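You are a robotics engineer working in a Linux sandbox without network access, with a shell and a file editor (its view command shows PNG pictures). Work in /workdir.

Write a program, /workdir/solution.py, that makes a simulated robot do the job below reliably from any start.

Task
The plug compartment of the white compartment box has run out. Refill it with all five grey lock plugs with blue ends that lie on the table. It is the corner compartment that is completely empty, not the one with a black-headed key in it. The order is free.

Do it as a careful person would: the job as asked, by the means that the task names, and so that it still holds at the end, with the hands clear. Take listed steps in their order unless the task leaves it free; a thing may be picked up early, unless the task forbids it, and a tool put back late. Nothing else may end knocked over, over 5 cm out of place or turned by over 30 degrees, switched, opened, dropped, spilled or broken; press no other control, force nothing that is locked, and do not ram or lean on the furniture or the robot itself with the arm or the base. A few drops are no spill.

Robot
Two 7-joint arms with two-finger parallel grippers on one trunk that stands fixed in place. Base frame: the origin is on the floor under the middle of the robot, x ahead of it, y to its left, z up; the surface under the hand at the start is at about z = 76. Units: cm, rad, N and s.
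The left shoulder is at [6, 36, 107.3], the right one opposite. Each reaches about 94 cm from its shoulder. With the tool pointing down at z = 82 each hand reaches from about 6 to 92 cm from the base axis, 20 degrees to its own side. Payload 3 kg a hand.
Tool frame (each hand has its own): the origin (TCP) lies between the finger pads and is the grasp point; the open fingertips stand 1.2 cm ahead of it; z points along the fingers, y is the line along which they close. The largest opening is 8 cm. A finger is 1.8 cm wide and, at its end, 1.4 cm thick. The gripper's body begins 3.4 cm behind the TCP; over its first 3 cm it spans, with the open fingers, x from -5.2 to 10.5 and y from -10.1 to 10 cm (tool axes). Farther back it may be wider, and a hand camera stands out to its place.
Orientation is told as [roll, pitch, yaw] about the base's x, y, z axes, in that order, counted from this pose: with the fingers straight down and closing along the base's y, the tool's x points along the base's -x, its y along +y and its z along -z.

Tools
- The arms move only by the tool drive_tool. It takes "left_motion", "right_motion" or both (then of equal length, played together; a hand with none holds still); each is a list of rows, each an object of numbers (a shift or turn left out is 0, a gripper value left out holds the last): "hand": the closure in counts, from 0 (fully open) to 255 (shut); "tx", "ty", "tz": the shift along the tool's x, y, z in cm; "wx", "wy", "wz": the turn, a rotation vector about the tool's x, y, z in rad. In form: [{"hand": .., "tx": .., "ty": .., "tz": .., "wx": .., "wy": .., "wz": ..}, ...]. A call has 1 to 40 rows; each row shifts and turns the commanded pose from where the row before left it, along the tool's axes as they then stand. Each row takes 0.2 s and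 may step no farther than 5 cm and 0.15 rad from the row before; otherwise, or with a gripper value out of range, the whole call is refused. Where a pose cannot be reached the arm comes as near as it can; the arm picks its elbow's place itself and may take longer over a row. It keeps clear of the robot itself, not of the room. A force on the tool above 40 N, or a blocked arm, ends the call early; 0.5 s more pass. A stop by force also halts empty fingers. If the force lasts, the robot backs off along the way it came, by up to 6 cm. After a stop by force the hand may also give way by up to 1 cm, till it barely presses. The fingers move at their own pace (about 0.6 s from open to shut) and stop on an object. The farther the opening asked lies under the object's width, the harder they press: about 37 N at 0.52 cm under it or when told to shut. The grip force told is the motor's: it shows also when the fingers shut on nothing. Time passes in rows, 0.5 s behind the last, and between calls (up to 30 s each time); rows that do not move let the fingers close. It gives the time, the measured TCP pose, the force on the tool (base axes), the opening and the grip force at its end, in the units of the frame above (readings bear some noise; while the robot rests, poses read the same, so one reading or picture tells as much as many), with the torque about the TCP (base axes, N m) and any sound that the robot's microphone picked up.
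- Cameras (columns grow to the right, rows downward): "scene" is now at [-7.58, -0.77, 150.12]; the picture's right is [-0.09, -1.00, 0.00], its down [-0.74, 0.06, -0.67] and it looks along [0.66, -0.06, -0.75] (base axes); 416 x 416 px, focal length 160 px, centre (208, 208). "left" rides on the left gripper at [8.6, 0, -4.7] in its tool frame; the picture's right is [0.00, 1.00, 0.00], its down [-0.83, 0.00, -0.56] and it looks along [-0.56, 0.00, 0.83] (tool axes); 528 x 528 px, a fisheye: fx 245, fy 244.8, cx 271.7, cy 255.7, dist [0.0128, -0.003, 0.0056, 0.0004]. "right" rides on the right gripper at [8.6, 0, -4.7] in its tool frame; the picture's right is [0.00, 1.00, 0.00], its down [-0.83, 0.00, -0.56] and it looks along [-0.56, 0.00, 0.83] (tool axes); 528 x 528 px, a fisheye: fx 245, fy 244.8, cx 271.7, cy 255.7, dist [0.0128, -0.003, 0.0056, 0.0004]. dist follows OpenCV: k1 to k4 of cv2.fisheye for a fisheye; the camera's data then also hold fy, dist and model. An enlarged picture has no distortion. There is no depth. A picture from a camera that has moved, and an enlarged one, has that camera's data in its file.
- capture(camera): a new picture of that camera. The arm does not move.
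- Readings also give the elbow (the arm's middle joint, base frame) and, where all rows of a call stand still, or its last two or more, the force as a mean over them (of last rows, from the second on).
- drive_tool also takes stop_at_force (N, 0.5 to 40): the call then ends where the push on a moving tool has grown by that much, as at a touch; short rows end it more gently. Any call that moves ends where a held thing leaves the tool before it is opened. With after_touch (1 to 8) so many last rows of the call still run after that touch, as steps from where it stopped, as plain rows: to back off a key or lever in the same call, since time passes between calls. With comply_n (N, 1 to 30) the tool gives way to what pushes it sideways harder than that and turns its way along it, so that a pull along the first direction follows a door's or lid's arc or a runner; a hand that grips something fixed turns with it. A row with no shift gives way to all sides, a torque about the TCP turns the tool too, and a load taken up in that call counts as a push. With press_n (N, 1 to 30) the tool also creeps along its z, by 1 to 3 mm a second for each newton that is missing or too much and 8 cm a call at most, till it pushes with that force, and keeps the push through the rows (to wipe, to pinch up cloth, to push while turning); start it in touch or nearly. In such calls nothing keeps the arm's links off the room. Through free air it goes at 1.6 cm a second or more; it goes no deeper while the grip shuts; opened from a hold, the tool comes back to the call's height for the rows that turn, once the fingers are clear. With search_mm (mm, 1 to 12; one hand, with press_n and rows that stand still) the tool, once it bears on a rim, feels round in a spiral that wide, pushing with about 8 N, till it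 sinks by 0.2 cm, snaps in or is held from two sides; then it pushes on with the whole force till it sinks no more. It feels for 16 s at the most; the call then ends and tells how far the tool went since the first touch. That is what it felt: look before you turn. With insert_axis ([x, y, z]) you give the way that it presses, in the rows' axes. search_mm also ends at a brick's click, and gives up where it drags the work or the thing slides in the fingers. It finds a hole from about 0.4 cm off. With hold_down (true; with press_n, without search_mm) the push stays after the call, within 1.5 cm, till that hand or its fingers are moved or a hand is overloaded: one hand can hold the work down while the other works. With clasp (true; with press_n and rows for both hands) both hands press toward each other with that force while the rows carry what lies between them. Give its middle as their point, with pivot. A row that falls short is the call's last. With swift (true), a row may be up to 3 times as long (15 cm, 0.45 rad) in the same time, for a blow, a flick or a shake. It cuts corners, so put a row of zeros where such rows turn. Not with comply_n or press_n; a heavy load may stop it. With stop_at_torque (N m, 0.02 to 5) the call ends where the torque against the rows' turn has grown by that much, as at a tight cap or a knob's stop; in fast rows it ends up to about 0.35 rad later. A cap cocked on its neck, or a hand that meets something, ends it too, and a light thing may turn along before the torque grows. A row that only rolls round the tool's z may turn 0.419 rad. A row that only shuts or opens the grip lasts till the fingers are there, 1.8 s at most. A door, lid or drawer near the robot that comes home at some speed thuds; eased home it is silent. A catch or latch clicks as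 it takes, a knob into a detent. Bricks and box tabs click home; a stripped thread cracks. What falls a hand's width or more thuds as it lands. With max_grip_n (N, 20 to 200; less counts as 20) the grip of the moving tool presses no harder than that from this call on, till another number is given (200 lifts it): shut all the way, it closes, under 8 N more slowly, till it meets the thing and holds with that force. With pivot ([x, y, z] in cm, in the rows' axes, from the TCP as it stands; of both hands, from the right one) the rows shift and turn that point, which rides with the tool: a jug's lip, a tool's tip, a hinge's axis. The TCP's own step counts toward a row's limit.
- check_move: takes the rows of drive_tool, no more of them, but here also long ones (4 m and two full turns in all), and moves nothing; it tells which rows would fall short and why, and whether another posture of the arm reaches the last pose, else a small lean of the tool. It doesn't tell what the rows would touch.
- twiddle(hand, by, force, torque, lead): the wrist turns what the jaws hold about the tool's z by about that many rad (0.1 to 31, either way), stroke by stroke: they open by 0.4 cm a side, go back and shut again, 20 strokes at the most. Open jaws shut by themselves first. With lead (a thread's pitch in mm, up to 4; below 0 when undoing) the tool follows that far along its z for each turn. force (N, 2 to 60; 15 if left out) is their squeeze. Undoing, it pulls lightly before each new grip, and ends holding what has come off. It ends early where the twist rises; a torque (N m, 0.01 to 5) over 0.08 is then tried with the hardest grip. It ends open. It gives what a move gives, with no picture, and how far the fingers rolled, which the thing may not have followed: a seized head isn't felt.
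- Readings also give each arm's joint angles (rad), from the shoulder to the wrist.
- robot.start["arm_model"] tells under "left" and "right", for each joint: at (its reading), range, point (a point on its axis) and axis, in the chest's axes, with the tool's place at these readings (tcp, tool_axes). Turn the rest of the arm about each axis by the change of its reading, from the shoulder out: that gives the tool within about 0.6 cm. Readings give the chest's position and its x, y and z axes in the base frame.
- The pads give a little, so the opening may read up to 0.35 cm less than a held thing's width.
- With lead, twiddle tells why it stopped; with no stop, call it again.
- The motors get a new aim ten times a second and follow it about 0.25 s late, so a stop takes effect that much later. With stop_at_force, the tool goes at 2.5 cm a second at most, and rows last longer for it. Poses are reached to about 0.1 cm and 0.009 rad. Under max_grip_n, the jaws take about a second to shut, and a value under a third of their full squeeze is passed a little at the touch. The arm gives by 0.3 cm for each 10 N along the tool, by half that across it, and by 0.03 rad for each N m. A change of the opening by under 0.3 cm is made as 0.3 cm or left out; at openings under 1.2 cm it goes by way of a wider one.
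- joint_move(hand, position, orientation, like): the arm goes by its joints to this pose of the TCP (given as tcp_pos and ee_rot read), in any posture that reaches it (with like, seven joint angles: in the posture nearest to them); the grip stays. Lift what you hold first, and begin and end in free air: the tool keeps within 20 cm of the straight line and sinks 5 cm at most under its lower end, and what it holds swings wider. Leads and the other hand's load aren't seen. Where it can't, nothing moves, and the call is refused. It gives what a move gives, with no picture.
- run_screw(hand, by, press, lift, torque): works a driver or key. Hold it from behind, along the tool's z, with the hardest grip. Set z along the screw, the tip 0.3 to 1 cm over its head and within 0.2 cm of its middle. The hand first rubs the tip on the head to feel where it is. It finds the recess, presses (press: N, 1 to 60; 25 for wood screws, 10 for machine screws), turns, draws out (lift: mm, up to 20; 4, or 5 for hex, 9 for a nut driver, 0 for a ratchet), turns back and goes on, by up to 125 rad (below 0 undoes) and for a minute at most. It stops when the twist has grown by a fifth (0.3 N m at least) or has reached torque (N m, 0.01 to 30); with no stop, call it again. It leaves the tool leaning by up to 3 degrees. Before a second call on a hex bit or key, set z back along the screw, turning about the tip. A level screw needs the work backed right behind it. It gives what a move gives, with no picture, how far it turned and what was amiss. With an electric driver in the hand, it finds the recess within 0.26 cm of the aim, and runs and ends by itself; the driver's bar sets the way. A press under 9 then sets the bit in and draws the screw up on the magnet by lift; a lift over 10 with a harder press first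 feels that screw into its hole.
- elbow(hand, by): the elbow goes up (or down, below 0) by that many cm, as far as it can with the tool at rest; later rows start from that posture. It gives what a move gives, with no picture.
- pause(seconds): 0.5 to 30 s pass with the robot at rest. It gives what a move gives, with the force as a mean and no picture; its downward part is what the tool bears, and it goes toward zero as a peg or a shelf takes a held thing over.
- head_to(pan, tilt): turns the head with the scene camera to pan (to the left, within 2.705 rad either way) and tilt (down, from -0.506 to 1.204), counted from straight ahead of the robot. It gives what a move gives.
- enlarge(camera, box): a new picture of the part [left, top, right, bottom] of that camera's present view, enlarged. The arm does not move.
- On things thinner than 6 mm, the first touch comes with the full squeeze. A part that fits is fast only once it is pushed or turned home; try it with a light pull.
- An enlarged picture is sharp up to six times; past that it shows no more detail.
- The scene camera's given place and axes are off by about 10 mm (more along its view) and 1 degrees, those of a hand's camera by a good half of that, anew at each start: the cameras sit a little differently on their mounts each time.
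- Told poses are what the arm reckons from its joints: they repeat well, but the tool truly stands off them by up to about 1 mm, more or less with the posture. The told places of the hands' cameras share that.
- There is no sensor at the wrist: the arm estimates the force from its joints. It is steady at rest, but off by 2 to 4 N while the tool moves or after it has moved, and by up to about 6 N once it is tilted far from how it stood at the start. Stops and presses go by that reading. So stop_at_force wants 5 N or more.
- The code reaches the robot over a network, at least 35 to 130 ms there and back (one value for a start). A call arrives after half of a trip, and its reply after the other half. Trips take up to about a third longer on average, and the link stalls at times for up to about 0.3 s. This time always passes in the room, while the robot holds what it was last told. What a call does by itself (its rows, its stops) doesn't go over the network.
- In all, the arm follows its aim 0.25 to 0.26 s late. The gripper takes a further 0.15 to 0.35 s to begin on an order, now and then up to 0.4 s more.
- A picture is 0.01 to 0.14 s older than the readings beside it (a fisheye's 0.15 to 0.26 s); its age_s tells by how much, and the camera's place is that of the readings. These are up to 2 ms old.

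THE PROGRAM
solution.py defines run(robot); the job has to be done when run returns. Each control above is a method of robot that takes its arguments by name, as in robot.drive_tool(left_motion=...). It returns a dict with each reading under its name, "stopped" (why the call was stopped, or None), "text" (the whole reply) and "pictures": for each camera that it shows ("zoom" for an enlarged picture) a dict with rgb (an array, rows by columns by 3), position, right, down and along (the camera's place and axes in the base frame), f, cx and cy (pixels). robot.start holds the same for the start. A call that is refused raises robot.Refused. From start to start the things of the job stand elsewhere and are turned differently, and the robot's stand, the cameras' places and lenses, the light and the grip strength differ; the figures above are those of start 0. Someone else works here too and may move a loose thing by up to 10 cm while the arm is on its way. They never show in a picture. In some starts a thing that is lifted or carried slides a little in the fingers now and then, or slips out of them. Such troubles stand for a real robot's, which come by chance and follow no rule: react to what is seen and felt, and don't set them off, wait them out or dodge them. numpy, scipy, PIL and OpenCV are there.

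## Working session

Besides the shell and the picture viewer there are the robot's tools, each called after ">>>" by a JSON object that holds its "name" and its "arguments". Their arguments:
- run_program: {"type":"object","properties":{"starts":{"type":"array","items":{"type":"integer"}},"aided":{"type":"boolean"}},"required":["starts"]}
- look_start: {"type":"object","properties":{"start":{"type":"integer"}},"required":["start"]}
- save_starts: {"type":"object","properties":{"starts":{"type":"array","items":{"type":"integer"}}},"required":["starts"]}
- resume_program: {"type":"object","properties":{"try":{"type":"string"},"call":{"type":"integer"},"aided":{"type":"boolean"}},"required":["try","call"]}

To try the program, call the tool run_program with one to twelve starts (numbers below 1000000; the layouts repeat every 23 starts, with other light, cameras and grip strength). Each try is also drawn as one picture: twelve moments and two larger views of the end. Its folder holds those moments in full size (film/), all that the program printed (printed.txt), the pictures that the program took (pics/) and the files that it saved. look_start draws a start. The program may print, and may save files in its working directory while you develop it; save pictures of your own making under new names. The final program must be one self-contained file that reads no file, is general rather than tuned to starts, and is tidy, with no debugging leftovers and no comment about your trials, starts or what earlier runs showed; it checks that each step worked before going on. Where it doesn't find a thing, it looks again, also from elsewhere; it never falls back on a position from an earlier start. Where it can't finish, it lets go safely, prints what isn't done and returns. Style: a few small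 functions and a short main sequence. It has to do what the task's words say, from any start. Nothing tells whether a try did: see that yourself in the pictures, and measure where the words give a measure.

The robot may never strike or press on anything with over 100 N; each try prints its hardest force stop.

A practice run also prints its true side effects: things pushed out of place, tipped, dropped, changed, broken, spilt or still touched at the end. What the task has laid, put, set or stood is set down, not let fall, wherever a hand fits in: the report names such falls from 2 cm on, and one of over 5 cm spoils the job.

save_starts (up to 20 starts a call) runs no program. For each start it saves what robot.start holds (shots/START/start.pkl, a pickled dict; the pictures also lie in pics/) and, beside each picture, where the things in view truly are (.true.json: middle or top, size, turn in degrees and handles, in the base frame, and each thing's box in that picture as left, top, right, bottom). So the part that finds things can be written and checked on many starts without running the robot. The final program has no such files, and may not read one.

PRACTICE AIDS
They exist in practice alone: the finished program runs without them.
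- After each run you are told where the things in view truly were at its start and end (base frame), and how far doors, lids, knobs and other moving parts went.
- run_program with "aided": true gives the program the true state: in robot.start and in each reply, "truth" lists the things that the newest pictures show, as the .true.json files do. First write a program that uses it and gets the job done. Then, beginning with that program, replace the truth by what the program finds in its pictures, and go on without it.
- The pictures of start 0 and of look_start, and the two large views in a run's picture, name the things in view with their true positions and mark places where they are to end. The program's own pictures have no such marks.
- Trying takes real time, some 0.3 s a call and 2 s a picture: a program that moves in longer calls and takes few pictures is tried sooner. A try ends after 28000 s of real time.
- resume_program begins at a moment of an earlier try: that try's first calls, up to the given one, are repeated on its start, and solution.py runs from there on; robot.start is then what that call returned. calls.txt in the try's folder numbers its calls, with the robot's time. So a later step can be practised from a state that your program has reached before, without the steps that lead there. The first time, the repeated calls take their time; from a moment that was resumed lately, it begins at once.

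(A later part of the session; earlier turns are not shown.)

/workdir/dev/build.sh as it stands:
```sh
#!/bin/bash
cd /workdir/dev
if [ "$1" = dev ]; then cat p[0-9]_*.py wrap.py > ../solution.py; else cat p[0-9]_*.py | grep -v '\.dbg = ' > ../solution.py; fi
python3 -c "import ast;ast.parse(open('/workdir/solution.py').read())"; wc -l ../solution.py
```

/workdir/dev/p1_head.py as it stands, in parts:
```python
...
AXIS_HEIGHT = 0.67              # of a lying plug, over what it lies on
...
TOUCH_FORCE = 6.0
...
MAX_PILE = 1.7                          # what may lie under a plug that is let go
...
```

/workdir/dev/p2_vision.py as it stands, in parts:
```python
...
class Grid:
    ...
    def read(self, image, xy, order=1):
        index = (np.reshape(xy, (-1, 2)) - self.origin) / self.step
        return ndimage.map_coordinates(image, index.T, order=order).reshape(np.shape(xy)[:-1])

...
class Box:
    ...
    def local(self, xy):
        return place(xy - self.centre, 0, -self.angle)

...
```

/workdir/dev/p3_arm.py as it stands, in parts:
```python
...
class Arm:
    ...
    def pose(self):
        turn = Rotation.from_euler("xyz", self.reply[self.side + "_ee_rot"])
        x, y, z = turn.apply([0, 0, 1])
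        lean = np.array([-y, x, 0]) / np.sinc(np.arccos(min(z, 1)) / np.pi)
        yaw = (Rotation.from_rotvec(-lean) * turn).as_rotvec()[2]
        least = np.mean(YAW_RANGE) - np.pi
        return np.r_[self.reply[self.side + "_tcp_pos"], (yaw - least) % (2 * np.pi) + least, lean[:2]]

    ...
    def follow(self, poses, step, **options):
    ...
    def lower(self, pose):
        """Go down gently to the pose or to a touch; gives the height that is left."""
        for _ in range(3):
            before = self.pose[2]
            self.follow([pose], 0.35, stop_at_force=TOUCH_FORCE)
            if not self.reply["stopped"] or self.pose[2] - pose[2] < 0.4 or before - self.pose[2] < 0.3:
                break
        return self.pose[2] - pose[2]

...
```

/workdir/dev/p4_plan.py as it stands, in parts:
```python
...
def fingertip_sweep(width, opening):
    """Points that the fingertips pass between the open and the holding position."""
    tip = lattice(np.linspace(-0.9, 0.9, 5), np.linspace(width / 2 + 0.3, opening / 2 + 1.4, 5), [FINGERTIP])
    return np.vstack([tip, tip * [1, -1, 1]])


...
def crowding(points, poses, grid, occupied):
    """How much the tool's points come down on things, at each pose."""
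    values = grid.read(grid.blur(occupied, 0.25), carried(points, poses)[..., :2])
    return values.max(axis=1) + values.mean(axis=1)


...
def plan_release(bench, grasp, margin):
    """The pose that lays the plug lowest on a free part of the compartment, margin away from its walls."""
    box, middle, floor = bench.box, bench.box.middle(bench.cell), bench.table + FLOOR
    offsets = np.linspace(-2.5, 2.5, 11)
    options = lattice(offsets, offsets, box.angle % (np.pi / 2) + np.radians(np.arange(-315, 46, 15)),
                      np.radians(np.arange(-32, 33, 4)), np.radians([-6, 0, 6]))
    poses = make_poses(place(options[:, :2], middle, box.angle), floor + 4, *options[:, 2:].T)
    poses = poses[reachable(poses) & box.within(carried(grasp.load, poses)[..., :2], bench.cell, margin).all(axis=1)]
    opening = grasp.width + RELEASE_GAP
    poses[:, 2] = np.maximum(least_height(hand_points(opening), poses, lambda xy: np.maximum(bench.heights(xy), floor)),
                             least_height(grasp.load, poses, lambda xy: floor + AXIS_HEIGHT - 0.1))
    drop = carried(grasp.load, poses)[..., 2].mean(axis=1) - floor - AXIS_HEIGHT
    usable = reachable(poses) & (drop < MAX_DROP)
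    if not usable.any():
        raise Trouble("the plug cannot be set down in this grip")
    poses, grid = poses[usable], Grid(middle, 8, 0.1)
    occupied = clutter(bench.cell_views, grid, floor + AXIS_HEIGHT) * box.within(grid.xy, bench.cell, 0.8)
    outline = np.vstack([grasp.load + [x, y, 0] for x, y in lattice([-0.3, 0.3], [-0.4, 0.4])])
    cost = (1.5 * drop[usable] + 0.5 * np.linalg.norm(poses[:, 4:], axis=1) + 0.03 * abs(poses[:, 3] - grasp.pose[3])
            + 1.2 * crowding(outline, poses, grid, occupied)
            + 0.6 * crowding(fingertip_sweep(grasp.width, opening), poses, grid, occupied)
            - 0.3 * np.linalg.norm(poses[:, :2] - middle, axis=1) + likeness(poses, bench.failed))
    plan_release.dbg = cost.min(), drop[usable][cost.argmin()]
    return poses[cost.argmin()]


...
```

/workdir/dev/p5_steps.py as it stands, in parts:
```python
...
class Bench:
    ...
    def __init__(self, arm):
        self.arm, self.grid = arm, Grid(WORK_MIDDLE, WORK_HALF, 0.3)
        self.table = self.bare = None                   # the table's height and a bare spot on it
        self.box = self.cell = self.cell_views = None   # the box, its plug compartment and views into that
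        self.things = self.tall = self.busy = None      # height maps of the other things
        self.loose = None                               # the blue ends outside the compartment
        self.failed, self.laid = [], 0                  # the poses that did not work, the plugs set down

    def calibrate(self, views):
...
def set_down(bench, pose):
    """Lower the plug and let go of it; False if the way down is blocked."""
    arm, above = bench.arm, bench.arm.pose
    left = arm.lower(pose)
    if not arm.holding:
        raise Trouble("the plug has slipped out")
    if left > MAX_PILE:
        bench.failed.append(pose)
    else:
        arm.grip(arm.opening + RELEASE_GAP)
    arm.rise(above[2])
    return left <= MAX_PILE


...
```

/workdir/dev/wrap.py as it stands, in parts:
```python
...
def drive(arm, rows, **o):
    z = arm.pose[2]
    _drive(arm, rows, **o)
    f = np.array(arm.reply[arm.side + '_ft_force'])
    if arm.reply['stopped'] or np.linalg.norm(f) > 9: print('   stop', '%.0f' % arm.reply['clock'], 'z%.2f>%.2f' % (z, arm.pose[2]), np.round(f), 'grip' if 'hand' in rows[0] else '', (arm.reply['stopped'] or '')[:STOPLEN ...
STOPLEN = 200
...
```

>>> {"name": "run_program", "arguments": {"starts": [43]}}

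```text
start 43: the program ran to its end; ended at 453 s after 209 calls; force stops 1, the hardest at 40 N; side effects: none; picture: runs/011_start43/film.png
truly, at the start (base frame, cm): lock plug middle [62.6, 26.4, 76.7], turned 30.0 degrees; full plug compartment top [81.5, 14.8, 76.3], turned 91.0 degrees; lock plug middle [87.1, 28.0, 76.7], turned -1.0 degrees; lock plug middle [71.8, 24.4, 76.7], turned -118.0 degrees; lock plug middle [59.6, 18.4, 76.7], turned -43.0 degrees; lock plug middle [55.4, -0.8, 76.7], turned 5.0 degrees; second key middle [51.8, 40.4, 76.4], turned to 5.3 degrees (shut -150.0, open 150.0); second key middle [56.6, 39.3, 77.3], turned to 52.3 degrees (shut -150.0, open 150.0); key ring middle [53.0, 42.5, 76.4], turned to 30.3 degrees (shut -150.0, open 150.0); key middle [56.9, 33.3, 76.3], turned 117.0 degrees; key ring middle [57.7, 41.5, 77.6], turned to 30.6 degrees (shut -150.0, open 150.0); second key middle [55.9, 42.8, 77.2], turned to -37.2 degrees (shut -150.0, open 150.0); key pair middle [57.7, 36.1, 76.3], turned -62.0 degrees; key pair middle [60.4, 39.3, 78.2], turned -49.0 degrees; second key middle [55.4, 41.4, 76.3], turned to -49.4 degrees (shut -150.0, open 150.0); key pair middle [55.7, 44.6, 76.5], turned 28.0 degrees
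truly, at the end (base frame, cm): lock plug middle [79.1, 15.0, 77.0], turned 1.0 degrees; full plug compartment top [81.5, 14.8, 76.3], turned 91.0 degrees; lock plug middle [83.9, 14.9, 77.0], turned 1.0 degrees; lock plug middle [81.1, 12.8, 77.0], turned -89.0 degrees; lock plug middle [84.3, 14.9, 78.2], turned -179.0 degrees; lock plug middle [81.2, 17.1, 77.0], turned 91.0 degrees; compartment box middle [77.1, 5.7, 78.4], turned 91.0 degrees; high-window wafer middle [80.9, -2.5, 76.4], turned 17.0 degrees; centre-window wafer middle [78.4, -3.0, 76.4], turned -45.0 degrees; raised-window wafer middle [79.6, -3.4, 76.4], turned 53.0 degrees; key middle [63.2, 17.5, 76.3], turned -102.0 degrees; key middle [84.8, -3.0, 76.6], turned 90.0 degrees; key pair middle [75.5, 33.4, 76.4], turned -4.0 degrees; key ring middle [72.2, 34.4, 76.4], turned to -39.6 degrees (shut -150.0, open 150.0); second key middle [76.4, 38.0, 76.9], turned to 51.1 degrees (shut -150.0, open 150.0); key middle [75.4, 37.6, 76.3], turned -173.0 degrees
truly, parts that move: second key turns from -150 (shut) to 150 (open) degrees: 5.3 at the start, 5.3 to 5.3 on the way, 5.3 at the end; second key turns from -150 (shut) to 150 (open) degrees: 52.3 at the start, 52.3 to 52.3 on the way, 52.3 at the end; key ring turns from -150 (shut) to 150 (open) degrees: 30.3 at the start, 30.3 to 30.3 on the way, 30.3 at the end; key ring turns from -150 (shut) to 150 (open) degrees: 30.6 at the start, 30.6 to 30.6 on the way, 30.6 at the end; second key turns from -150 (shut) to 150 (open) degrees: -37.2 at the start, -37.2 to -37.2 on the way, -37.2 at the end; second key turns from -150 (shut) to 150 (open) degrees: -49.4 at the start, -49.4 to -49.4 on the way, -49.4 at the end; second key turns from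 -150 (shut) to 150 (open) degrees: -3.5 at the start, -3.5 to -3.5 on the way, -3.5 at the end; key ring turns from -150 (shut) to 150 (open) degrees: -37.9 at the start, -37.9 to -37.9 on the way, -37.9 at the end
passed its limit at 40 N (the readings are from after the stop); the commanded pose is now the measured one
   stop 56 z77.24>77.22 [ 1.  0. -1.]  stopped in row 2 (left hand): the force on the tool changed by as much as was asked; the commanded pose now lies on the row's line, as far along as the tool got
S 76/85 [-0.36  0.28 -0.01] tab 76.02 box0.67 full [0.9  0.95 0.1  0.95] cell [81.64 14.92] heads [85.8 28.1 76.9] [72.6 25.8 77. ] [54.  -0.8 76.8] [61.4 25.7 76.8] [58.6 19.5 76.8]
P 106/115 [87.12 28.12 76.69] 180 q [77.5  -2.88  0.04 -0.15] 2.7 c0.4 hov0.8/1.2 e0.11 w 1.16 
  D [2.5  0.05] [77.84 -3.12  0.   -0.07] c-0.5 d0.0 rim0.54 left0.04 True
P 165/185 [71.83 24.49 76.69] 61 q [77.62 -2.07  0.   -0.  ] 2.7 c0.2 hov1.0/1.3 e0.07 w 1.1 
  D [-0.46 -2.01] [77.82 -1.55  0.    0.  ] c-0.4 d-0.1 rim0.74 left0.16 True
P 230/264 [55.48 -0.77 76.69] 183 q [77.37 -2.83  0.   -0.  ] 2.7 c0.3 hov0.6/1.4 e0.07 w 1.14 
   stop 247 z83.33>78.07 [ 0. -0.  0.]  stopped in row 18 (left hand): the force on the tool changed by as much as was asked; the commanded pose now lies on the row's line, as far along as the tool got
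   stop 248 z78.07>78.07 [-0.  1. -0.]  stopped in row 3 (left hand): the force on the tool changed by as much as was asked; the commanded pose now lies on the row's line, as far along as the tool got
  D [-0.54  1.99] [77.62 -1.55  0.    0.  ] c-0.0 d-0.1 rim0.49 left0.45 True
P 296/354 [62.68 26.45 76.69] 208 q [77.62 -2.39  0.   -0.  ] 2.7 c0.4 hov0.7/1.4 e0.10 w 1.1 
   stop 312 z83.58>77.99 [ 0. -1. -0.]  stopped in row 18 (left hand): the force on the tool changed by as much as was asked; the commanded pose now lies on the row's line, as far along as the tool got
  D [-2.5  -0.05] [77.82 -3.12  0.   -0.  ] c0.7 d-0.1 rim0.34 left0.17 True
P 355/431 [59.68 18.45 76.69] 136 q [77.42 -3.92  0.04  0.04] 2.7 c0.2 hov0.5/1.2 e0.13 w 1.12 
   stop 374 z83.35>79.23 [-0. -0.  1.]  stopped in row 14 (left hand): the force on the tool changed by as much as was asked; the commanded pose now lies on the row's line, as far along as the tool got
   stop 375 z79.23>79.23 [-0.  1. -1.]  stopped in row 3 (left hand): the force on the tool changed by as much as was asked; the commanded pose now lies on the row's line, as far along as the tool got
  D [2.5  0.05] [77.77  0.02  0.   -0.07] c1.9 d0.1 rim0.31 left1.46 True
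S 453/565 [-0.36  0.28 -0.01] tab 76.02 box0.66 full [0.9  0.95 0.1  0.95] cell [81.64 14.93] heads
Done: all 5 plugs are in the compartment.
```

```bash
cd /workdir/runs/011_start43; head -4 printed.txt | cut -c1-400; sed -n 27,36p calls.txt
```

```text
   stop 55 z80.14>77.24 [ 1. -0. -1.]  stopped in row 11 (left hand): the force on the tool passed its limit at 40 N (the readings are from after the stop); the commanded pose is now the measured one
   stop 56 z77.24>77.22 [ 1.  0. -1.]  stopped in row 2 (left hand): the force on the tool changed by as much as was asked; the commanded pose now lies on the row's line, as far along as the tool got
S 76/85 [-0.36  0.28 -0.01] tab 76.02 box0.67 full [0.9  0.95 0.1  0.95] cell [81.64 14.92] heads [85.8 28.1 76.9] [72.6 25.8 77. ] [54.  -0.8 76.8] [61.4 25.7 76.8] [58.6 19.5 76.8]
P 106/115 [87.12 28.12 76.69] 180 q [77.5  -2.88  0.04 -0.15] 2.7 c0.4 hov0.8/1.2 e0.11 w 1.16 
27 42.3 s capture
28 52.1 s drive_tool
29 54.8 s drive_tool
30 55.8 s drive_tool
31 58.9 s drive_tool
32 64.8 s drive_tool
33 67.8 s drive_tool
34 67.9 s capture
35 71.7 s drive_tool
36 71.8 s capture
```

```bash
cd /workdir/dev; python3 - <<'EOF'
s=open('p3_arm.py').read()
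s=s.replace("self.follow([pose], 0.35, stop_at_force=TOUCH_FORCE)","self.follow([pose], 0.14, stop_at_force=TOUCH_FORCE)")
open('p3_arm.py','w').write(s)

s=open('p4_plan.py').read()
old=s[s.index("    cost = (1.5 * drop[usable]"):s.index("    plan_release.dbg")]
new='''    on_pile = sum(np.linalg.norm(box.local(poses[:, :2]) - pile, axis=1) < 1.6 for pile in bench.piles)
    cost = (1.5 * drop[usable] + 1.4 * crowding(outline, poses, grid, occupied) + 1.5 * on_pile
            + 0.6 * crowding(fingertip_sweep(grasp.width, opening), poses, grid, occupied)
            + 0.5 * np.linalg.norm(poses[:, 4:], axis=1) + 0.03 * abs(poses[:, 3] - grasp.pose[3])
            - 0.3 * np.linalg.norm(poses[:, :2] - middle, axis=1))
'''
s=s.replace(old,new)
open('p4_plan.py','w').write(s)

s=open('p5_steps.py').read()
s=s.replace('''        self.failed, self.laid = [], 0                  # the poses that did not work, the plugs set down
''','''        self.failed, self.piles = [], []                # grasps that did not work, high spots in the box
        self.laid = 0
''')
s=s.replace('''    if left > MAX_PILE:
        bench.failed.append(pose)
    else:
        arm.grip''','''    if left > AXIS_HEIGHT:
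        bench.piles.append(bench.box.local(pose[:2]))
    if left <= MAX_PILE:
        arm.grip''')
open('p5_steps.py','w').write(s)

s=open('wrap.py').read()
s=s.replace("if arm.reply['stopped'] or np.linalg.norm(f) > 9:","if (arm.reply['stopped'] and 'as much as was asked' not in arm.reply['stopped']) or np.linalg.norm(f) > 9:")
open('wrap.py','w').write(s)
EOF
./build.sh dev; awk 'length>120{print FILENAME": "FNR": "length}' p*.py
```

```text
907 ../solution.py
```

>>> {"name": "run_program", "arguments": {"starts": [46,26,28,33,36,38,39,40,45]}}

```text
start 46: the program ran to its end; ended at 503 s after 218 calls; force stops 0; side effects: none; picture: runs/012_start46/film.png
truly, at the start (base frame, cm): lock plug middle [86.4, 17.7, 76.7], turned -106.0 degrees; full plug compartment top [81.5, 4.8, 76.3], turned 91.0 degrees; lock plug middle [77.0, 17.6, 76.7], turned 87.0 degrees; lock plug middle [53.2, 2.8, 76.7], turned 148.0 degrees; lock plug middle [47.2, -8.0, 76.7], turned -100.0 degrees; lock plug middle [60.7, 18.2, 76.7], turned 121.0 degrees; compartment box middle [77.1, -4.3, 78.4], turned 91.0 degrees; key middle [63.2, 7.5, 76.3], turned -102.0 degrees; second key middle [56.7, 29.2, 77.3], turned to 52.3 degrees (shut -150.0, open 150.0); second key middle [51.8, 30.4, 76.4], turned to 5.3 degrees (shut -150.0, open 150.0); key ring middle [57.7, 31.5, 77.6], turned to 30.6 degrees (shut -150.0, open 150.0); key pair middle [60.4, 29.3, 78.2], turned -49.0 degrees; key middle [84.8, -13.0, 76.6], turned 90.0 degrees; second key middle [55.9, 32.8, 77.2], turned to -37.2 degrees (shut -150.0, open 150.0); key ring middle [53.0, 32.5, 76.4], turned to 30.3 degrees (shut -150.0, open 150.0); key ring middle [55.9, 29.2, 76.3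], turned to 6.9 degrees (shut -150.0, open 150.0)
truly, at the end (base frame, cm): lock plug middle [81.2, 6.5, 77.0], turned -86.0 degrees; full plug compartment top [81.5, 4.8, 76.3], turned 91.0 degrees; lock plug middle [83.8, 4.4, 77.0], turned -28.0 degrees; lock plug middle [78.9, 4.8, 77.0], turned -178.0 degrees; lock plug middle [81.2, 2.5, 77.0], turned -88.0 degrees; lock plug middle [79.6, 4.9, 78.3], turned 165.0 degrees; high-window wafer middle [87.1, 8.2, 76.3], turned 89.0 degrees; high-window wafer middle [86.9, 9.1, 76.2], turned -75.0 degrees; high-window wafer middle [88.2, 8.0, 76.4], turned -32.0 degrees; high-window wafer middle [87.8, 7.4, 76.1], turned 1.0 degrees; high-window wafer middle [89.0, 6.5, 76.3], turned -119.0 degrees; high-window wafer middle [88.3, 9.2, 76.5], turned -92.0 degrees; high-window wafer middle [88.9, 7.4, 76.3], turned -135.0 degrees; compartment box middle [77.1, -4.3, 78.4], turned 91.0 degrees; high-window wafer middle [89.8, 6.3, 76.2], turned -135.0 degrees; high-window wafer middle [89.1, 9.3, 76.3], turned -144.0 degrees
truly, parts that move: second key turns from -150 (shut) to 150 (open) degrees: 52.3 at the start, 52.3 to 52.3 on the way, 52.3 at the end; second key turns from -150 (shut) to 150 (open) degrees: 5.3 at the start, 5.3 to 5.3 on the way, 5.3 at the end; key ring turns from -150 (shut) to 150 (open) degrees: 30.6 at the start, 30.6 to 30.6 on the way, 30.6 at the end; second key turns from -150 (shut) to 150 (open) degrees: -37.2 at the start, -37.2 to -37.2 on the way, -37.2 at the end; key ring turns from -150 (shut) to 150 (open) degrees: 30.3 at the start, 30.3 to 30.3 on the way, 30.3 at the end; key ring turns from -150 (shut) to 150 (open) degrees: 6.9 at the start, 6.9 to 6.9 on the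 way, 6.9 at the end; second key turns from -150 (shut) to 150 (open) degrees: -49.4 at the start, -49.4 to -49.4 on the way, -49.4 at the end; key ring turns from -150 (shut) to 150 (open) degrees: -37.9 at the start, -40.8 to 17.8 on the way, -39.6 at the end
S 78/97 [ 0.23 -0.33  0.22] tab 75.99 box0.61 full [0.79 0.98 0.16 0.94] cell [81.54  4.92] heads [86.7 19.3 77. ] [76.9 16.2 76.9] [47.5 -6.6 76.8] [54.5  2.1 76.7] [61.4 17.1 76.8]
P 112/142 [86.33 17.7  76.66] 73 q [77.76 -2.12 -0.03 -0.15] 2.7 c0.9 hov0.9/1.3 e0.23 w 1.15 
  D [-0.53  1.49] [78.05 -1.55  0.   -0.1 ] c-0.4 d0.0 rim0.63 left-0.00 True
P 180/226 [76.94 17.68 76.66] 267 q [77.34 -1.62  0.   -0.  ] 2.7 c0.0 hov0.6/1.2 e0.05 w 1.15 
  D [ 2.01 -0.46] [78.27 -3.64 -0.13 -0.24] c0.6 d0.7 rim0.56 left0.07 True
P 245/309 [47.18 -7.94 76.66] 79 q [77.34 -1.76  0.   -0.  ] 2.7 c0.0 hov1.0/1.3 e0.06 w 1.15 
  D [-0.46 -2.01] [78.48 -1.55 -0.35 -0.01] c1.2 d0.9 rim0.36 left-0.03 True
P 316/395 [53.2   2.86 76.66] 328 q [77.34 -3.69 -0.    0.  ] 2.7 c0.0 hov0.9/1.0 e0.06 w 1.15 
  D [-2.5  -0.05] [77.59 -3.12  0.   -0.  ] c1.2 d-0.1 rim0.32 left0.06 True
P 384/479 [60.69 18.25 76.66] 301 q [77.34 -1.03  0.    0.  ] 2.7 c0.0 hov0.7/1.4 e0.07 w 1.15 
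  rim low 0.15435378334738992
  D [-2.   -0.04] [77.74 -0.24 -0.02 -0.07] c3.0 d0.1 rim0.15 left1.11 True
S 503/639 [ 0.23 -0.33  0.22] tab 75.99 box0.57 full [0.79 0.98 0.16 0.94] cell [81.54  4.92] heads
Done: all 5 plugs are in the compartment.

start 26: the program ran to its end; ended at 483 s after 211 calls; force stops 0; side effects: none; picture: runs/012_start26/film.png
truly, at the start (base frame, cm): lock plug middle [91.9, 26.3, 76.7], turned 22.0 degrees; full plug compartment top [81.5, 14.8, 76.3], turned 91.0 degrees; lock plug middle [52.6, 19.3, 76.7], turned 126.0 degrees; lock plug middle [81.5, 24.5, 76.7], turned -169.0 degrees; lock plug middle [60.3, 8.9, 76.7], turned 18.0 degrees; lock plug middle [47.3, 9.1, 76.7], turned -175.0 degrees; second key middle [56.6, 39.3, 77.3], turned to 52.3 degrees (shut -150.0, open 150.0); key ring middle [57.7, 41.5, 77.6], turned to 30.6 degrees (shut -150.0, open 150.0); key pair middle [60.4, 39.3, 78.2], turned -49.0 degrees; second key middle [55.9, 42.8, 77.2], turned to -37.2 degrees (shut -150.0, open 150.0); second key middle [51.8, 40.4, 76.4], turned to 5.3 degrees (shut -150.0, open 150.0); key pair middle [62.4, 41.4, 79.4], turned 172.0 degrees; key ring middle [53.0, 42.5, 76.4], turned to 30.3 degrees (shut -150.0, open 150.0); second key middle [55.4, 41.4, 76.3], turned to -49.4 degrees (shut -150.0, open 150.0); key pair middle [55.7, 44.6, 76.5], turned 28.0 degrees; key middle [58.9, 39.5, 77.5], turned -149.0 degrees
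truly, at the end (base frame, cm): lock plug middle [84.6, 13.8, 77.0], turned -25.0 degrees; full plug compartment top [81.5, 14.8, 76.3], turned 91.0 degrees; lock plug middle [79.0, 14.7, 77.0], turned -179.0 degrees; lock plug middle [81.1, 16.8, 77.0], turned -89.0 degrees; lock plug middle [81.1, 12.7, 77.0], turned 76.0 degrees; lock plug middle [84.2, 15.9, 77.0], turned 165.0 degrees; high-window wafer middle [87.1, 18.2, 76.3], turned 89.0 degrees; high-window wafer middle [88.2, 18.1, 76.4], turned -32.0 degrees; high-window wafer middle [87.7, 17.4, 76.1], turned 1.0 degrees; high-window wafer middle [86.9, 19.1, 76.2], turned -75.0 degrees; high-window wafer middle [89.0, 16.6, 76.3], turned -119.0 degrees; compartment box middle [77.1, 5.7, 78.4], turned 91.0 degrees; high-window wafer middle [88.3, 19.3, 76.5], turned -92.0 degrees; high-window wafer middle [88.9, 17.4, 76.3], turned -135.0 degrees; high-window wafer middle [87.8, 19.7, 76.2], turned -52.0 degrees; high-window wafer middle [89.8, 16.3, 76.2], turned -135.0 degrees
truly, parts that move: second key turns from -150 (shut) to 150 (open) degrees: 52.3 at the start, 52.3 to 52.3 on the way, 52.3 at the end; key ring turns from -150 (shut) to 150 (open) degrees: 30.6 at the start, 30.6 to 30.6 on the way, 30.6 at the end; second key turns from -150 (shut) to 150 (open) degrees: -37.2 at the start, -37.2 to -37.2 on the way, -37.2 at the end; second key turns from -150 (shut) to 150 (open) degrees: 5.3 at the start, 5.3 to 5.3 on the way, 5.3 at the end; key ring turns from -150 (shut) to 150 (open) degrees: 30.3 at the start, 30.3 to 30.3 on the way, 30.3 at the end; second key turns from -150 (shut) to 150 (open) degrees: -49.4 at the start, -49.4 to -49.4 on the way, -49.4 at the end; second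 key turns from -150 (shut) to 150 (open) degrees: -3.5 at the start, -3.5 to -3.5 on the way, -3.5 at the end; key ring turns from -150 (shut) to 150 (open) degrees: -37.9 at the start, -37.9 to -37.9 on the way, -37.9 at the end
S 79/99 [-0.05  0.33 -0.16] tab 76.04 box0.70 full [0.9  1.05 0.12 0.99] cell [81.62 14.78] heads [90.6 25.7 76.8] [82.9 24.7 76.9] [59.   8.4 76.8] [53.5 18.1 76.8] [48.7  9.2 76.7]
P 113/132 [91.81 26.25 76.71] 204 q [77.63 -3.24 -0.04 -0.36] 3.2 c2.1 hov0.8/1.0 e0.04 w 1.39 
  D [ 2.01 -0.46] [78.19 -3.64 -0.1  -0.18] c-0.2 d0.2 rim0.64 left-0.01 True
P 177/213 [81.49 24.48 76.71] 11 q [77.64 -2.95  0.   -0.  ] 2.7 c0.2 hov1.0/1.2 e0.08 w 1.12 
  D [-0.54  1.99] [77.84 -1.55  0.    0.  ] c-0.7 d-0.1 rim0.51 left0.04 True
P 248/312 [60.33  8.87 76.71] 198 q [77.39 -2.83  0.   -0.  ] 2.7 c0.0 hov0.4/1.5 e0.11 w 1.16 
  D [-0.46 -2.01] [77.64 -1.81  0.   -0.  ] c-0.4 d-0.1 rim0.59 left-0.02 True
P 319/390 [52.62 19.26 76.71] 307 q [77.39 -0.93  0.    0.  ] 2.7 c0.0 hov0.6/1.6 e0.15 w 1.16 
  D [-2.5  -0.05] [77.64  0.02  0.    0.  ] c0.3 d-0.1 rim0.45 left-0.01 True
P 388/466 [47.3   9.03 76.71] 5 q [77.39 -3.05  0.   -0.  ] 2.7 c0.0 hov1.0/1.5 e0.04 w 1.16 
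  D [2.48 1.05] [78.46 -3.38  0.09 -0.09] c1.5 d0.8 rim0.46 left0.77 True
S 482/595 [-0.05  0.33 -0.16] tab 76.04 box0.71 full [0.9  1.05 0.12 0.99] cell [81.61 14.8 ] heads
Done: all 5 plugs are in the compartment.

start 28: the program ran to its end; ended at 496 s after 211 calls; force stops 1, the hardest at 40 N; side effects: none; picture: runs/012_start28/film.png
truly, at the start (base frame, cm): lock plug middle [92.2, 35.2, 76.7], turned -103.0 degrees; full plug compartment top [81.5, 9.8, 76.3], turned 91.0 degrees; lock plug middle [54.2, 21.6, 76.7], turned -18.0 degrees; lock plug middle [59.3, 9.5, 76.7], turned 161.0 degrees; lock plug middle [56.9, -7.6, 76.7], turned -53.0 degrees; lock plug middle [62.4, -5.7, 76.7], turned 148.0 degrees; lock shell middle [47.5, 65.1, 77.2], turned -80.0 degrees; key pair middle [33.0, 55.1, 76.3], turned 92.0 degrees; lock shell middle [47.5, 61.8, 77.2], turned -139.0 degrees; lock shell middle [47.5, 58.5, 77.2], turned -92.0 degrees; lock shell middle [51.0, 65.1, 77.2], turned -82.0 degrees; lock shell middle [51.0, 61.8, 77.2], turned 135.0 degrees; second key middle [33.9, 49.3, 76.4], turned to 20.0 degrees (shut -150.0, open 150.0); lock shell middle [51.0, 58.5, 77.2], turned 102.0 degrees; parts tray middle [55.0, 78.0, 77.7], turned 93.0 degrees; key middle [55.8, 49.4, 76.9], turned -149.0 degrees
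truly, at the end (base frame, cm): lock plug middle [82.7, 9.0, 77.0], turned -53.0 degrees; full plug compartment top [81.5, 9.8, 76.3], turned 91.0 degrees; lock plug middle [81.2, 7.8, 77.0], turned 103.0 degrees; lock plug middle [81.1, 12.0, 77.0], turned -67.0 degrees; lock plug middle [82.6, 12.2, 77.0], turned -74.0 degrees; lock plug middle [78.8, 9.8, 77.0], turned -179.0 degrees; compartment box middle [77.1, 0.7, 78.4], turned 91.0 degrees; high-window wafer middle [80.9, -7.5, 76.4], turned 17.0 degrees; raised-window wafer middle [79.6, -8.4, 76.4], turned 53.0 degrees; key middle [63.2, 12.5, 76.3], turned -102.0 degrees; key middle [84.8, -8.0, 76.6], turned 90.0 degrees; key pair middle [75.5, 28.3, 76.4], turned -4.0 degrees; key ring middle [72.2, 29.4, 76.4], turned to -39.6 degrees (shut -150.0, open 150.0); second key middle [76.4, 32.9, 76.9], turned to 51.1 degrees (shut -150.0, open 150.0); key middle [75.4, 32.6, 76.3], turned -173.0 degrees; second key middle [70.2, 30.4, 76.3], turned to 32.5 degrees (shut -150.0, open 150.0)
truly, parts that move: second key turns from -150 (shut) to 150 (open) degrees: 20 at the start, -2.8 to 51.1 on the way, 51.1 at the end; second key turns from -150 (shut) to 150 (open) degrees: -3.5 at the start, -3.5 to -3.5 on the way, -3.5 at the end; second key turns from -150 (shut) to 150 (open) degrees: -14 at the start, -14 to -14 on the way, -14 at the end; second key turns from -150 (shut) to 150 (open) degrees: 3.8 at the start, 3.8 to 3.8 on the way, 3.8 at the end; key ring turns from -150 (shut) to 150 (open) degrees: -37.9 at the start, -40.8 to 0.6 on the way, -39.6 at the end; second key turns from -150 (shut) to 150 (open) degrees: 52.3 at the start, 52.3 to 52.3 on the way, 52.3 at the end; second key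 turns from -150 (shut) to 150 (open) degrees: 39.9 at the start, 39.9 to 39.9 on the way, 39.9 at the end; second key turns from -150 (shut) to 150 (open) degrees: -2.8 at the start, -2.8 to -2.8 on the way, -2.8 at the end
   stop 59 z80.26>77.26 [ 0. -1.  1.]  stopped in row 23 (left hand): the force on the tool passed its limit at 40 N (the readings are from after the stop); the commanded pose is now the measured one
S 80/96 [ 0.3  -0.16  0.01] tab 76.03 box0.67 full [0.8  1.08 0.13 0.98] cell [81.59  9.86] heads [92.5 36.7 77. ] [63.7 -6.4 76.9] [56.2 -6.4 76.8] [60.7  9.1 76.9] [52.8 22.1 76.9]
P 116/143 [92.13 35.15 76.7 ] 76 q [77.64 -3.22 -0.03 -0.42] 4.7 c4.0 hov0.9/0.8 e0.20 w 3.28 
  D [ 0.51 -0.49] [78.41 -2.33 -0.12 -0.03] c0.5 d0.4 rim0.65 left-0.16 True
P 183/221 [62.41 -5.66 76.7 ] 329 q [77.63 -3.69 -0.    0.  ] 2.7 c0.1 hov0.9/1.1 e0.09 w 1.12 
  D [-2.5  -0.05] [77.83 -3.12  0.   -0.  ] c1.0 d-0.1 rim0.35 left0.03 True
P 252/316 [56.94 -7.59 76.7 ] 126 q [77.89 -0.94 -0.3  -0.22] 2.7 c0.5 hov1.0/1.3 e0.09 w 1.12 
  D [0.96 2.02] [78.51 -1.29 -0.04 -0.12] c1.1 d0.4 rim0.46 left0.50 True
P 326/416 [59.33  9.52 76.7 ] 340 q [77.38 -3.48 -0.    0.  ] 2.7 c0.0 hov0.9/0.8 e0.05 w 1.14 
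  D [-0.54  1.99] [77.63 -1.29  0.    0.  ] c2.0 d-0.1 rim0.45 left1.27 True
P 397/500 [54.25 21.58 76.7 ] 161 q [77.38 -3.48 -0.    0.  ] 2.7 c0.0 hov0.4/0.7 e0.07 w 1.14 
  D [-0.46 -2.01] [77.78 -1.29 -0.07 -0.02] c2.1 d0.1 rim0.60 left0.99 True
S 496/639 [ 0.3  -0.16  0.01] tab 76.03 box0.74 full [0.8  1.08 0.13 0.98] cell [81.61  9.87] heads
Done: all 5 plugs are in the compartment.

start 33: the program ran to its end; ended at 467 s after 210 calls; force stops 0; side effects: none; picture: runs/012_start33/film.png
truly, at the start (base frame, cm): lock plug middle [89.6, 14.8, 76.7], turned 128.0 degrees; lock plug middle [91.7, 24.0, 76.7], turned -127.0 degrees; lock plug middle [59.5, -6.7, 76.7], turned -174.0 degrees; lock plug middle [51.3, 6.6, 76.7], turned -79.0 degrees; lock plug middle [47.0, 2.4, 76.7], turned -159.0 degrees; second key middle [51.8, 30.4, 76.4], turned to 5.3 degrees (shut -150.0, open 150.0); second key middle [56.7, 29.2, 77.3], turned to 52.3 degrees (shut -150.0, open 150.0); second key middle [55.9, 32.8, 77.2], turned to -37.2 degrees (shut -150.0, open 150.0); key pair middle [60.4, 29.3, 78.2], turned -49.0 degrees; second key middle [55.5, 31.4, 76.3], turned to -49.4 degrees (shut -150.0, open 150.0); key pair middle [55.8, 34.6, 76.5], turned 28.0 degrees; key pair middle [57.7, 26.1, 76.3], turned -62.0 degrees; key middle [56.9, 23.3, 76.3], turned 117.0 degrees; key middle [58.9, 29.5, 77.5], turned -149.0 degrees; key pair middle [62.4, 31.4, 79.4], turned 172.0 degrees; key pair middle [57.5, 32.3, 76.6], turned -151.0 degrees
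truly, at the end (base frame, cm): lock plug middle [82.0, 7.2, 77.0], turned 90.0 degrees; full plug compartment top [81.6, 4.8, 76.3], turned 91.0 degrees; lock plug middle [84.2, 3.6, 77.0], turned 149.0 degrees; lock plug middle [82.2, 2.4, 77.0], turned -85.0 degrees; lock plug middle [79.0, 4.8, 78.3], turned -179.0 degrees; compartment box middle [77.2, -4.3, 78.4], turned 91.0 degrees; high-window wafer middle [80.9, -12.5, 76.4], turned 17.0 degrees; centre-window wafer middle [78.4, -13.1, 76.4], turned -45.0 degrees; key middle [63.2, 7.5, 76.3], turned -102.0 degrees; raised-window wafer middle [79.6, -13.4, 76.4], turned 53.0 degrees; key middle [84.8, -13.0, 76.6], turned 90.0 degrees; key pair middle [75.5, 23.3, 76.4], turned -4.0 degrees; key ring middle [72.2, 24.4, 76.4], turned to -39.6 degrees (shut -150.0, open 150.0); second key middle [76.4, 27.9, 76.9], turned to 51.1 degrees (shut -150.0, open 150.0); second key middle [70.2, 25.4, 76.3], turned to 32.5 degrees (shut -150.0, open 150.0); key middle [75.4, 27.6, 76.3], turned -173.0 degrees
truly, parts that move: second key turns from -150 (shut) to 150 (open) degrees: 5.3 at the start, 5.3 to 5.3 on the way, 5.3 at the end; second key turns from -150 (shut) to 150 (open) degrees: 52.3 at the start, 52.3 to 52.3 on the way, 52.3 at the end; second key turns from -150 (shut) to 150 (open) degrees: -37.2 at the start, -37.2 to -37.2 on the way, -37.2 at the end; second key turns from -150 (shut) to 150 (open) degrees: -49.4 at the start, -49.4 to -49.4 on the way, -49.4 at the end; second key turns from -150 (shut) to 150 (open) degrees: -3.5 at the start, -3.5 to -3.5 on the way, -3.5 at the end; second key turns from -150 (shut) to 150 (open) degrees: 3.8 at the start, 3.8 to 3.8 on the way, 3.8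 at the end; second key turns from -150 (shut) to 150 (open) degrees: -14 at the start, -14 to -14 on the way, -14 at the end; key ring turns from -150 (shut) to 150 (open) degrees: -37.9 at the start, -40.8 to 30.6 on the way, -39.6 at the end
S 76/94 [0.21 0.32 0.41] tab 76.05 box0.70 full [0.82 1.17 0.13 1.06] cell [81.57  4.87] heads [90.5 13.6 77. ] [92.5 25.2 77. ] [61.  -6.5 77. ] [48.3  2.9 76.8] [51.1  8.  76.9]
P 107/136 [89.63 14.84 76.72] 307 q [77.7  -0.93 -0.46 -0.35] 2.7 c2.4 hov0.2/1.0 e0.18 w 1.32 
  D [0.46 2.01] [78.14 -1.55 -0.42 -0.01] c-0.2 d0.2 rim0.43 left0.14 True
P 179/225 [91.61 24.   76.72] 53 q [77.68 -2.74  0.19 -0.43] 3.2 c3.8 hov0.8/1.0 e0.18 w 1.12 
  D [ 2.02 -0.96] [78.55 -3.64 -0.13 -0.24] c0.3 d0.5 rim0.63 left0.19 True
P 242/314 [59.51 -6.7  76.72] 8 q [77.4  -3.01  0.   -0.  ] 2.7 c0.0 hov1.0/1.3 e0.15 w 1.12 
  D [-2.5  -0.05] [77.65 -3.12  0.   -0.  ] c0.2 d-0.1 rim0.32 left0.00 True
P 306/390 [46.99  2.43 76.72] 22 q [77.4  -2.76  0.   -0.  ] 2.7 c0.0 hov0.9/1.3 e0.04 w 1.12 
  D [-2.5  -0.05] [77.65 -3.12  0.   -0.  ] c2.0 d-0.1 rim0.45 left1.47 True
P 371/469 [51.31  6.61 76.72] 101 q [77.4  -1.37  0.    0.  ] 2.7 c0.0 hov1.0/1.3 e0.07 w 1.12 
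  D [ 0.54 -1.99] [78.69 -1.55 -0.21 -0.11] c2.3 d1.0 rim0.61 left0.11 True
S 467/587 [0.21 0.32 0.41] tab 76.05 box0.69 full [0.82 1.17 0.13 1.06] cell [81.59  4.88] heads
Done: all 5 plugs are in the compartment.

start 36: the program ran to its end; ended at 484 s after 210 calls; force stops 0; side effects: none; picture: runs/012_start36/film.png
truly, at the start (base frame, cm): lock plug middle [69.2, 14.6, 76.7], turned -123.0 degrees; full plug compartment top [81.5, 4.8, 76.3], turned 91.0 degrees; lock plug middle [60.8, -1.8, 76.7], turned 141.0 degrees; lock plug middle [85.3, 22.9, 76.7], turned -102.0 degrees; lock plug middle [56.8, 6.7, 76.7], turned 39.0 degrees; lock plug middle [49.4, -11.6, 76.7], turned -36.0 degrees; second key middle [51.8, 30.4, 76.4], turned to 5.3 degrees (shut -150.0, open 150.0); second key middle [55.9, 32.8, 77.2], turned to -37.2 degrees (shut -150.0, open 150.0); second key middle [56.7, 29.2, 77.3], turned to 52.3 degrees (shut -150.0, open 150.0); key ring middle [53.0, 32.5, 76.4], turned to 30.3 degrees (shut -150.0, open 150.0); key ring middle [57.7, 31.5, 77.6], turned to 30.6 degrees (shut -150.0, open 150.0); key pair middle [60.4, 29.3, 78.2], turned -49.0 degrees; key pair middle [55.8, 34.6, 76.5], turned 28.0 degrees; second key middle [55.5, 31.4, 76.3], turned to -49.4 degrees (shut -150.0, open 150.0); key pair middle [62.4, 31.4, 79.4], turned 172.0 degrees; key pair middle [57.7, 26.1, 76.3], turned -62.0 degrees
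truly, at the end (base frame, cm): lock plug middle [81.5, 7.0, 77.0], turned -88.0 degrees; full plug compartment top [81.5, 4.8, 76.3], turned 91.0 degrees; lock plug middle [83.9, 4.7, 77.0], turned 151.0 degrees; lock plug middle [80.8, 5.0, 77.0], turned 153.0 degrees; lock plug middle [81.2, 2.7, 77.0], turned 118.0 degrees; lock plug middle [79.1, 1.1, 77.0], turned -1.0 degrees; compartment box middle [77.1, -4.3, 78.4], turned 91.0 degrees; high-window wafer middle [80.9, -12.5, 76.4], turned 17.0 degrees; key middle [63.2, 7.5, 76.3], turned -102.0 degrees; raised-window wafer middle [79.6, -13.4, 76.4], turned 53.0 degrees; key middle [84.8, -13.0, 76.6], turned 90.0 degrees; key pair middle [75.5, 23.3, 76.4], turned -4.0 degrees; key ring middle [72.2, 24.4, 76.4], turned to -39.6 degrees (shut -150.0, open 150.0); second key middle [76.4, 27.9, 76.9], turned to 51.1 degrees (shut -150.0, open 150.0); second key middle [70.2, 25.4, 76.3], turned to 32.5 degrees (shut -150.0, open 150.0); key middle [75.4, 27.6, 76.3], turned -173.0 degrees
truly, parts that move: second key turns from -150 (shut) to 150 (open) degrees: 5.3 at the start, 5.3 to 5.3 on the way, 5.3 at the end; second key turns from -150 (shut) to 150 (open) degrees: -37.2 at the start, -37.2 to -37.2 on the way, -37.2 at the end; second key turns from -150 (shut) to 150 (open) degrees: 52.3 at the start, 52.3 to 52.3 on the way, 52.3 at the end; key ring turns from -150 (shut) to 150 (open) degrees: 30.3 at the start, 30.3 to 30.3 on the way, 30.3 at the end; key ring turns from -150 (shut) to 150 (open) degrees: 30.6 at the start, 30.6 to 30.6 on the way, 30.6 at the end; second key turns from -150 (shut) to 150 (open) degrees: -49.4 at the start, -49.4 to -49.4 on the way, -49.4 at the end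; key ring turns from -150 (shut) to 150 (open) degrees: -37.9 at the start, -40.8 to 30.6 on the way, -39.6 at the end; second key turns from -150 (shut) to 150 (open) degrees: -3.5 at the start, -3.5 to -3.5 on the way, -3.5 at the end
S 80/114 [-0.23  0.43  0.26] tab 76.03 box0.69 full [0.76 0.95 0.15 0.89] cell [81.48  4.78] heads [85.5 24.2 76.9] [61.9 -2.8 76.8] [69.9 15.8 76.9] [ 48.2 -10.8  76.7] [55.6  5.7 76.9]
P 113/143 [85.2  22.79 76.7 ] 77 q [77.51 -2.05  0.14 -0.07] 2.7 c0.4 hov0.9/1.1 e0.21 w 1.12 
  D [-1.   -0.02] [77.85 -3.64 -0.03 -0.06] c-0.1 d0.0 rim0.53 left0.26 True
P 178/224 [60.69 -1.85 76.7 ] 321 q [77.63 -3.82 -0.    0.  ] 2.7 c0.2 hov0.9/1.4 e0.07 w 1.12 
  D [2.   0.04] [78.31 -3.65 -0.13 -0.24] c0.7 d0.4 rim0.74 left0.12 True
P 244/314 [69.08 14.55 76.7 ] 57 q [77.63 -2.15  0.   -0.  ] 2.7 c0.2 hov0.9/1.4 e0.08 w 1.12 
  D [-0.04  2.  ] [78.24 -1.55  0.07 -0.1 ] c1.5 d0.3 rim0.62 left-0.17 True
P 318/397 [ 49.27 -11.61  76.7 ] 143 q [77.38 -3.79 -0.    0.  ] 2.7 c0.0 hov0.5/1.0 e0.15 w 1.12 
  D [-2.5  -0.05] [77.63 -3.12  0.   -0.  ] c1.9 d-0.1 rim0.31 left1.13 True
P 383/555 [56.72  6.69 76.7 ] 218 q [77.38 -2.48  0.   -0.  ] 2.7 c0.0 hov0.4/1.4 e0.07 w 1.12 
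  D [-0.46 -2.01] [78.24 -1.55 -0.07 -0.11] c2.7 d0.6 rim0.67 left0.52 True
S 484/703 [-0.23  0.43  0.26] tab 76.03 box0.71 full [0.76 0.95 0.15 0.89] cell [81.51  4.8 ] heads
Done: all 5 plugs are in the compartment.

start 38: the program ran to its end; ended at 491 s after 211 calls; force stops 0; side effects: none; picture: runs/012_start38/film.png
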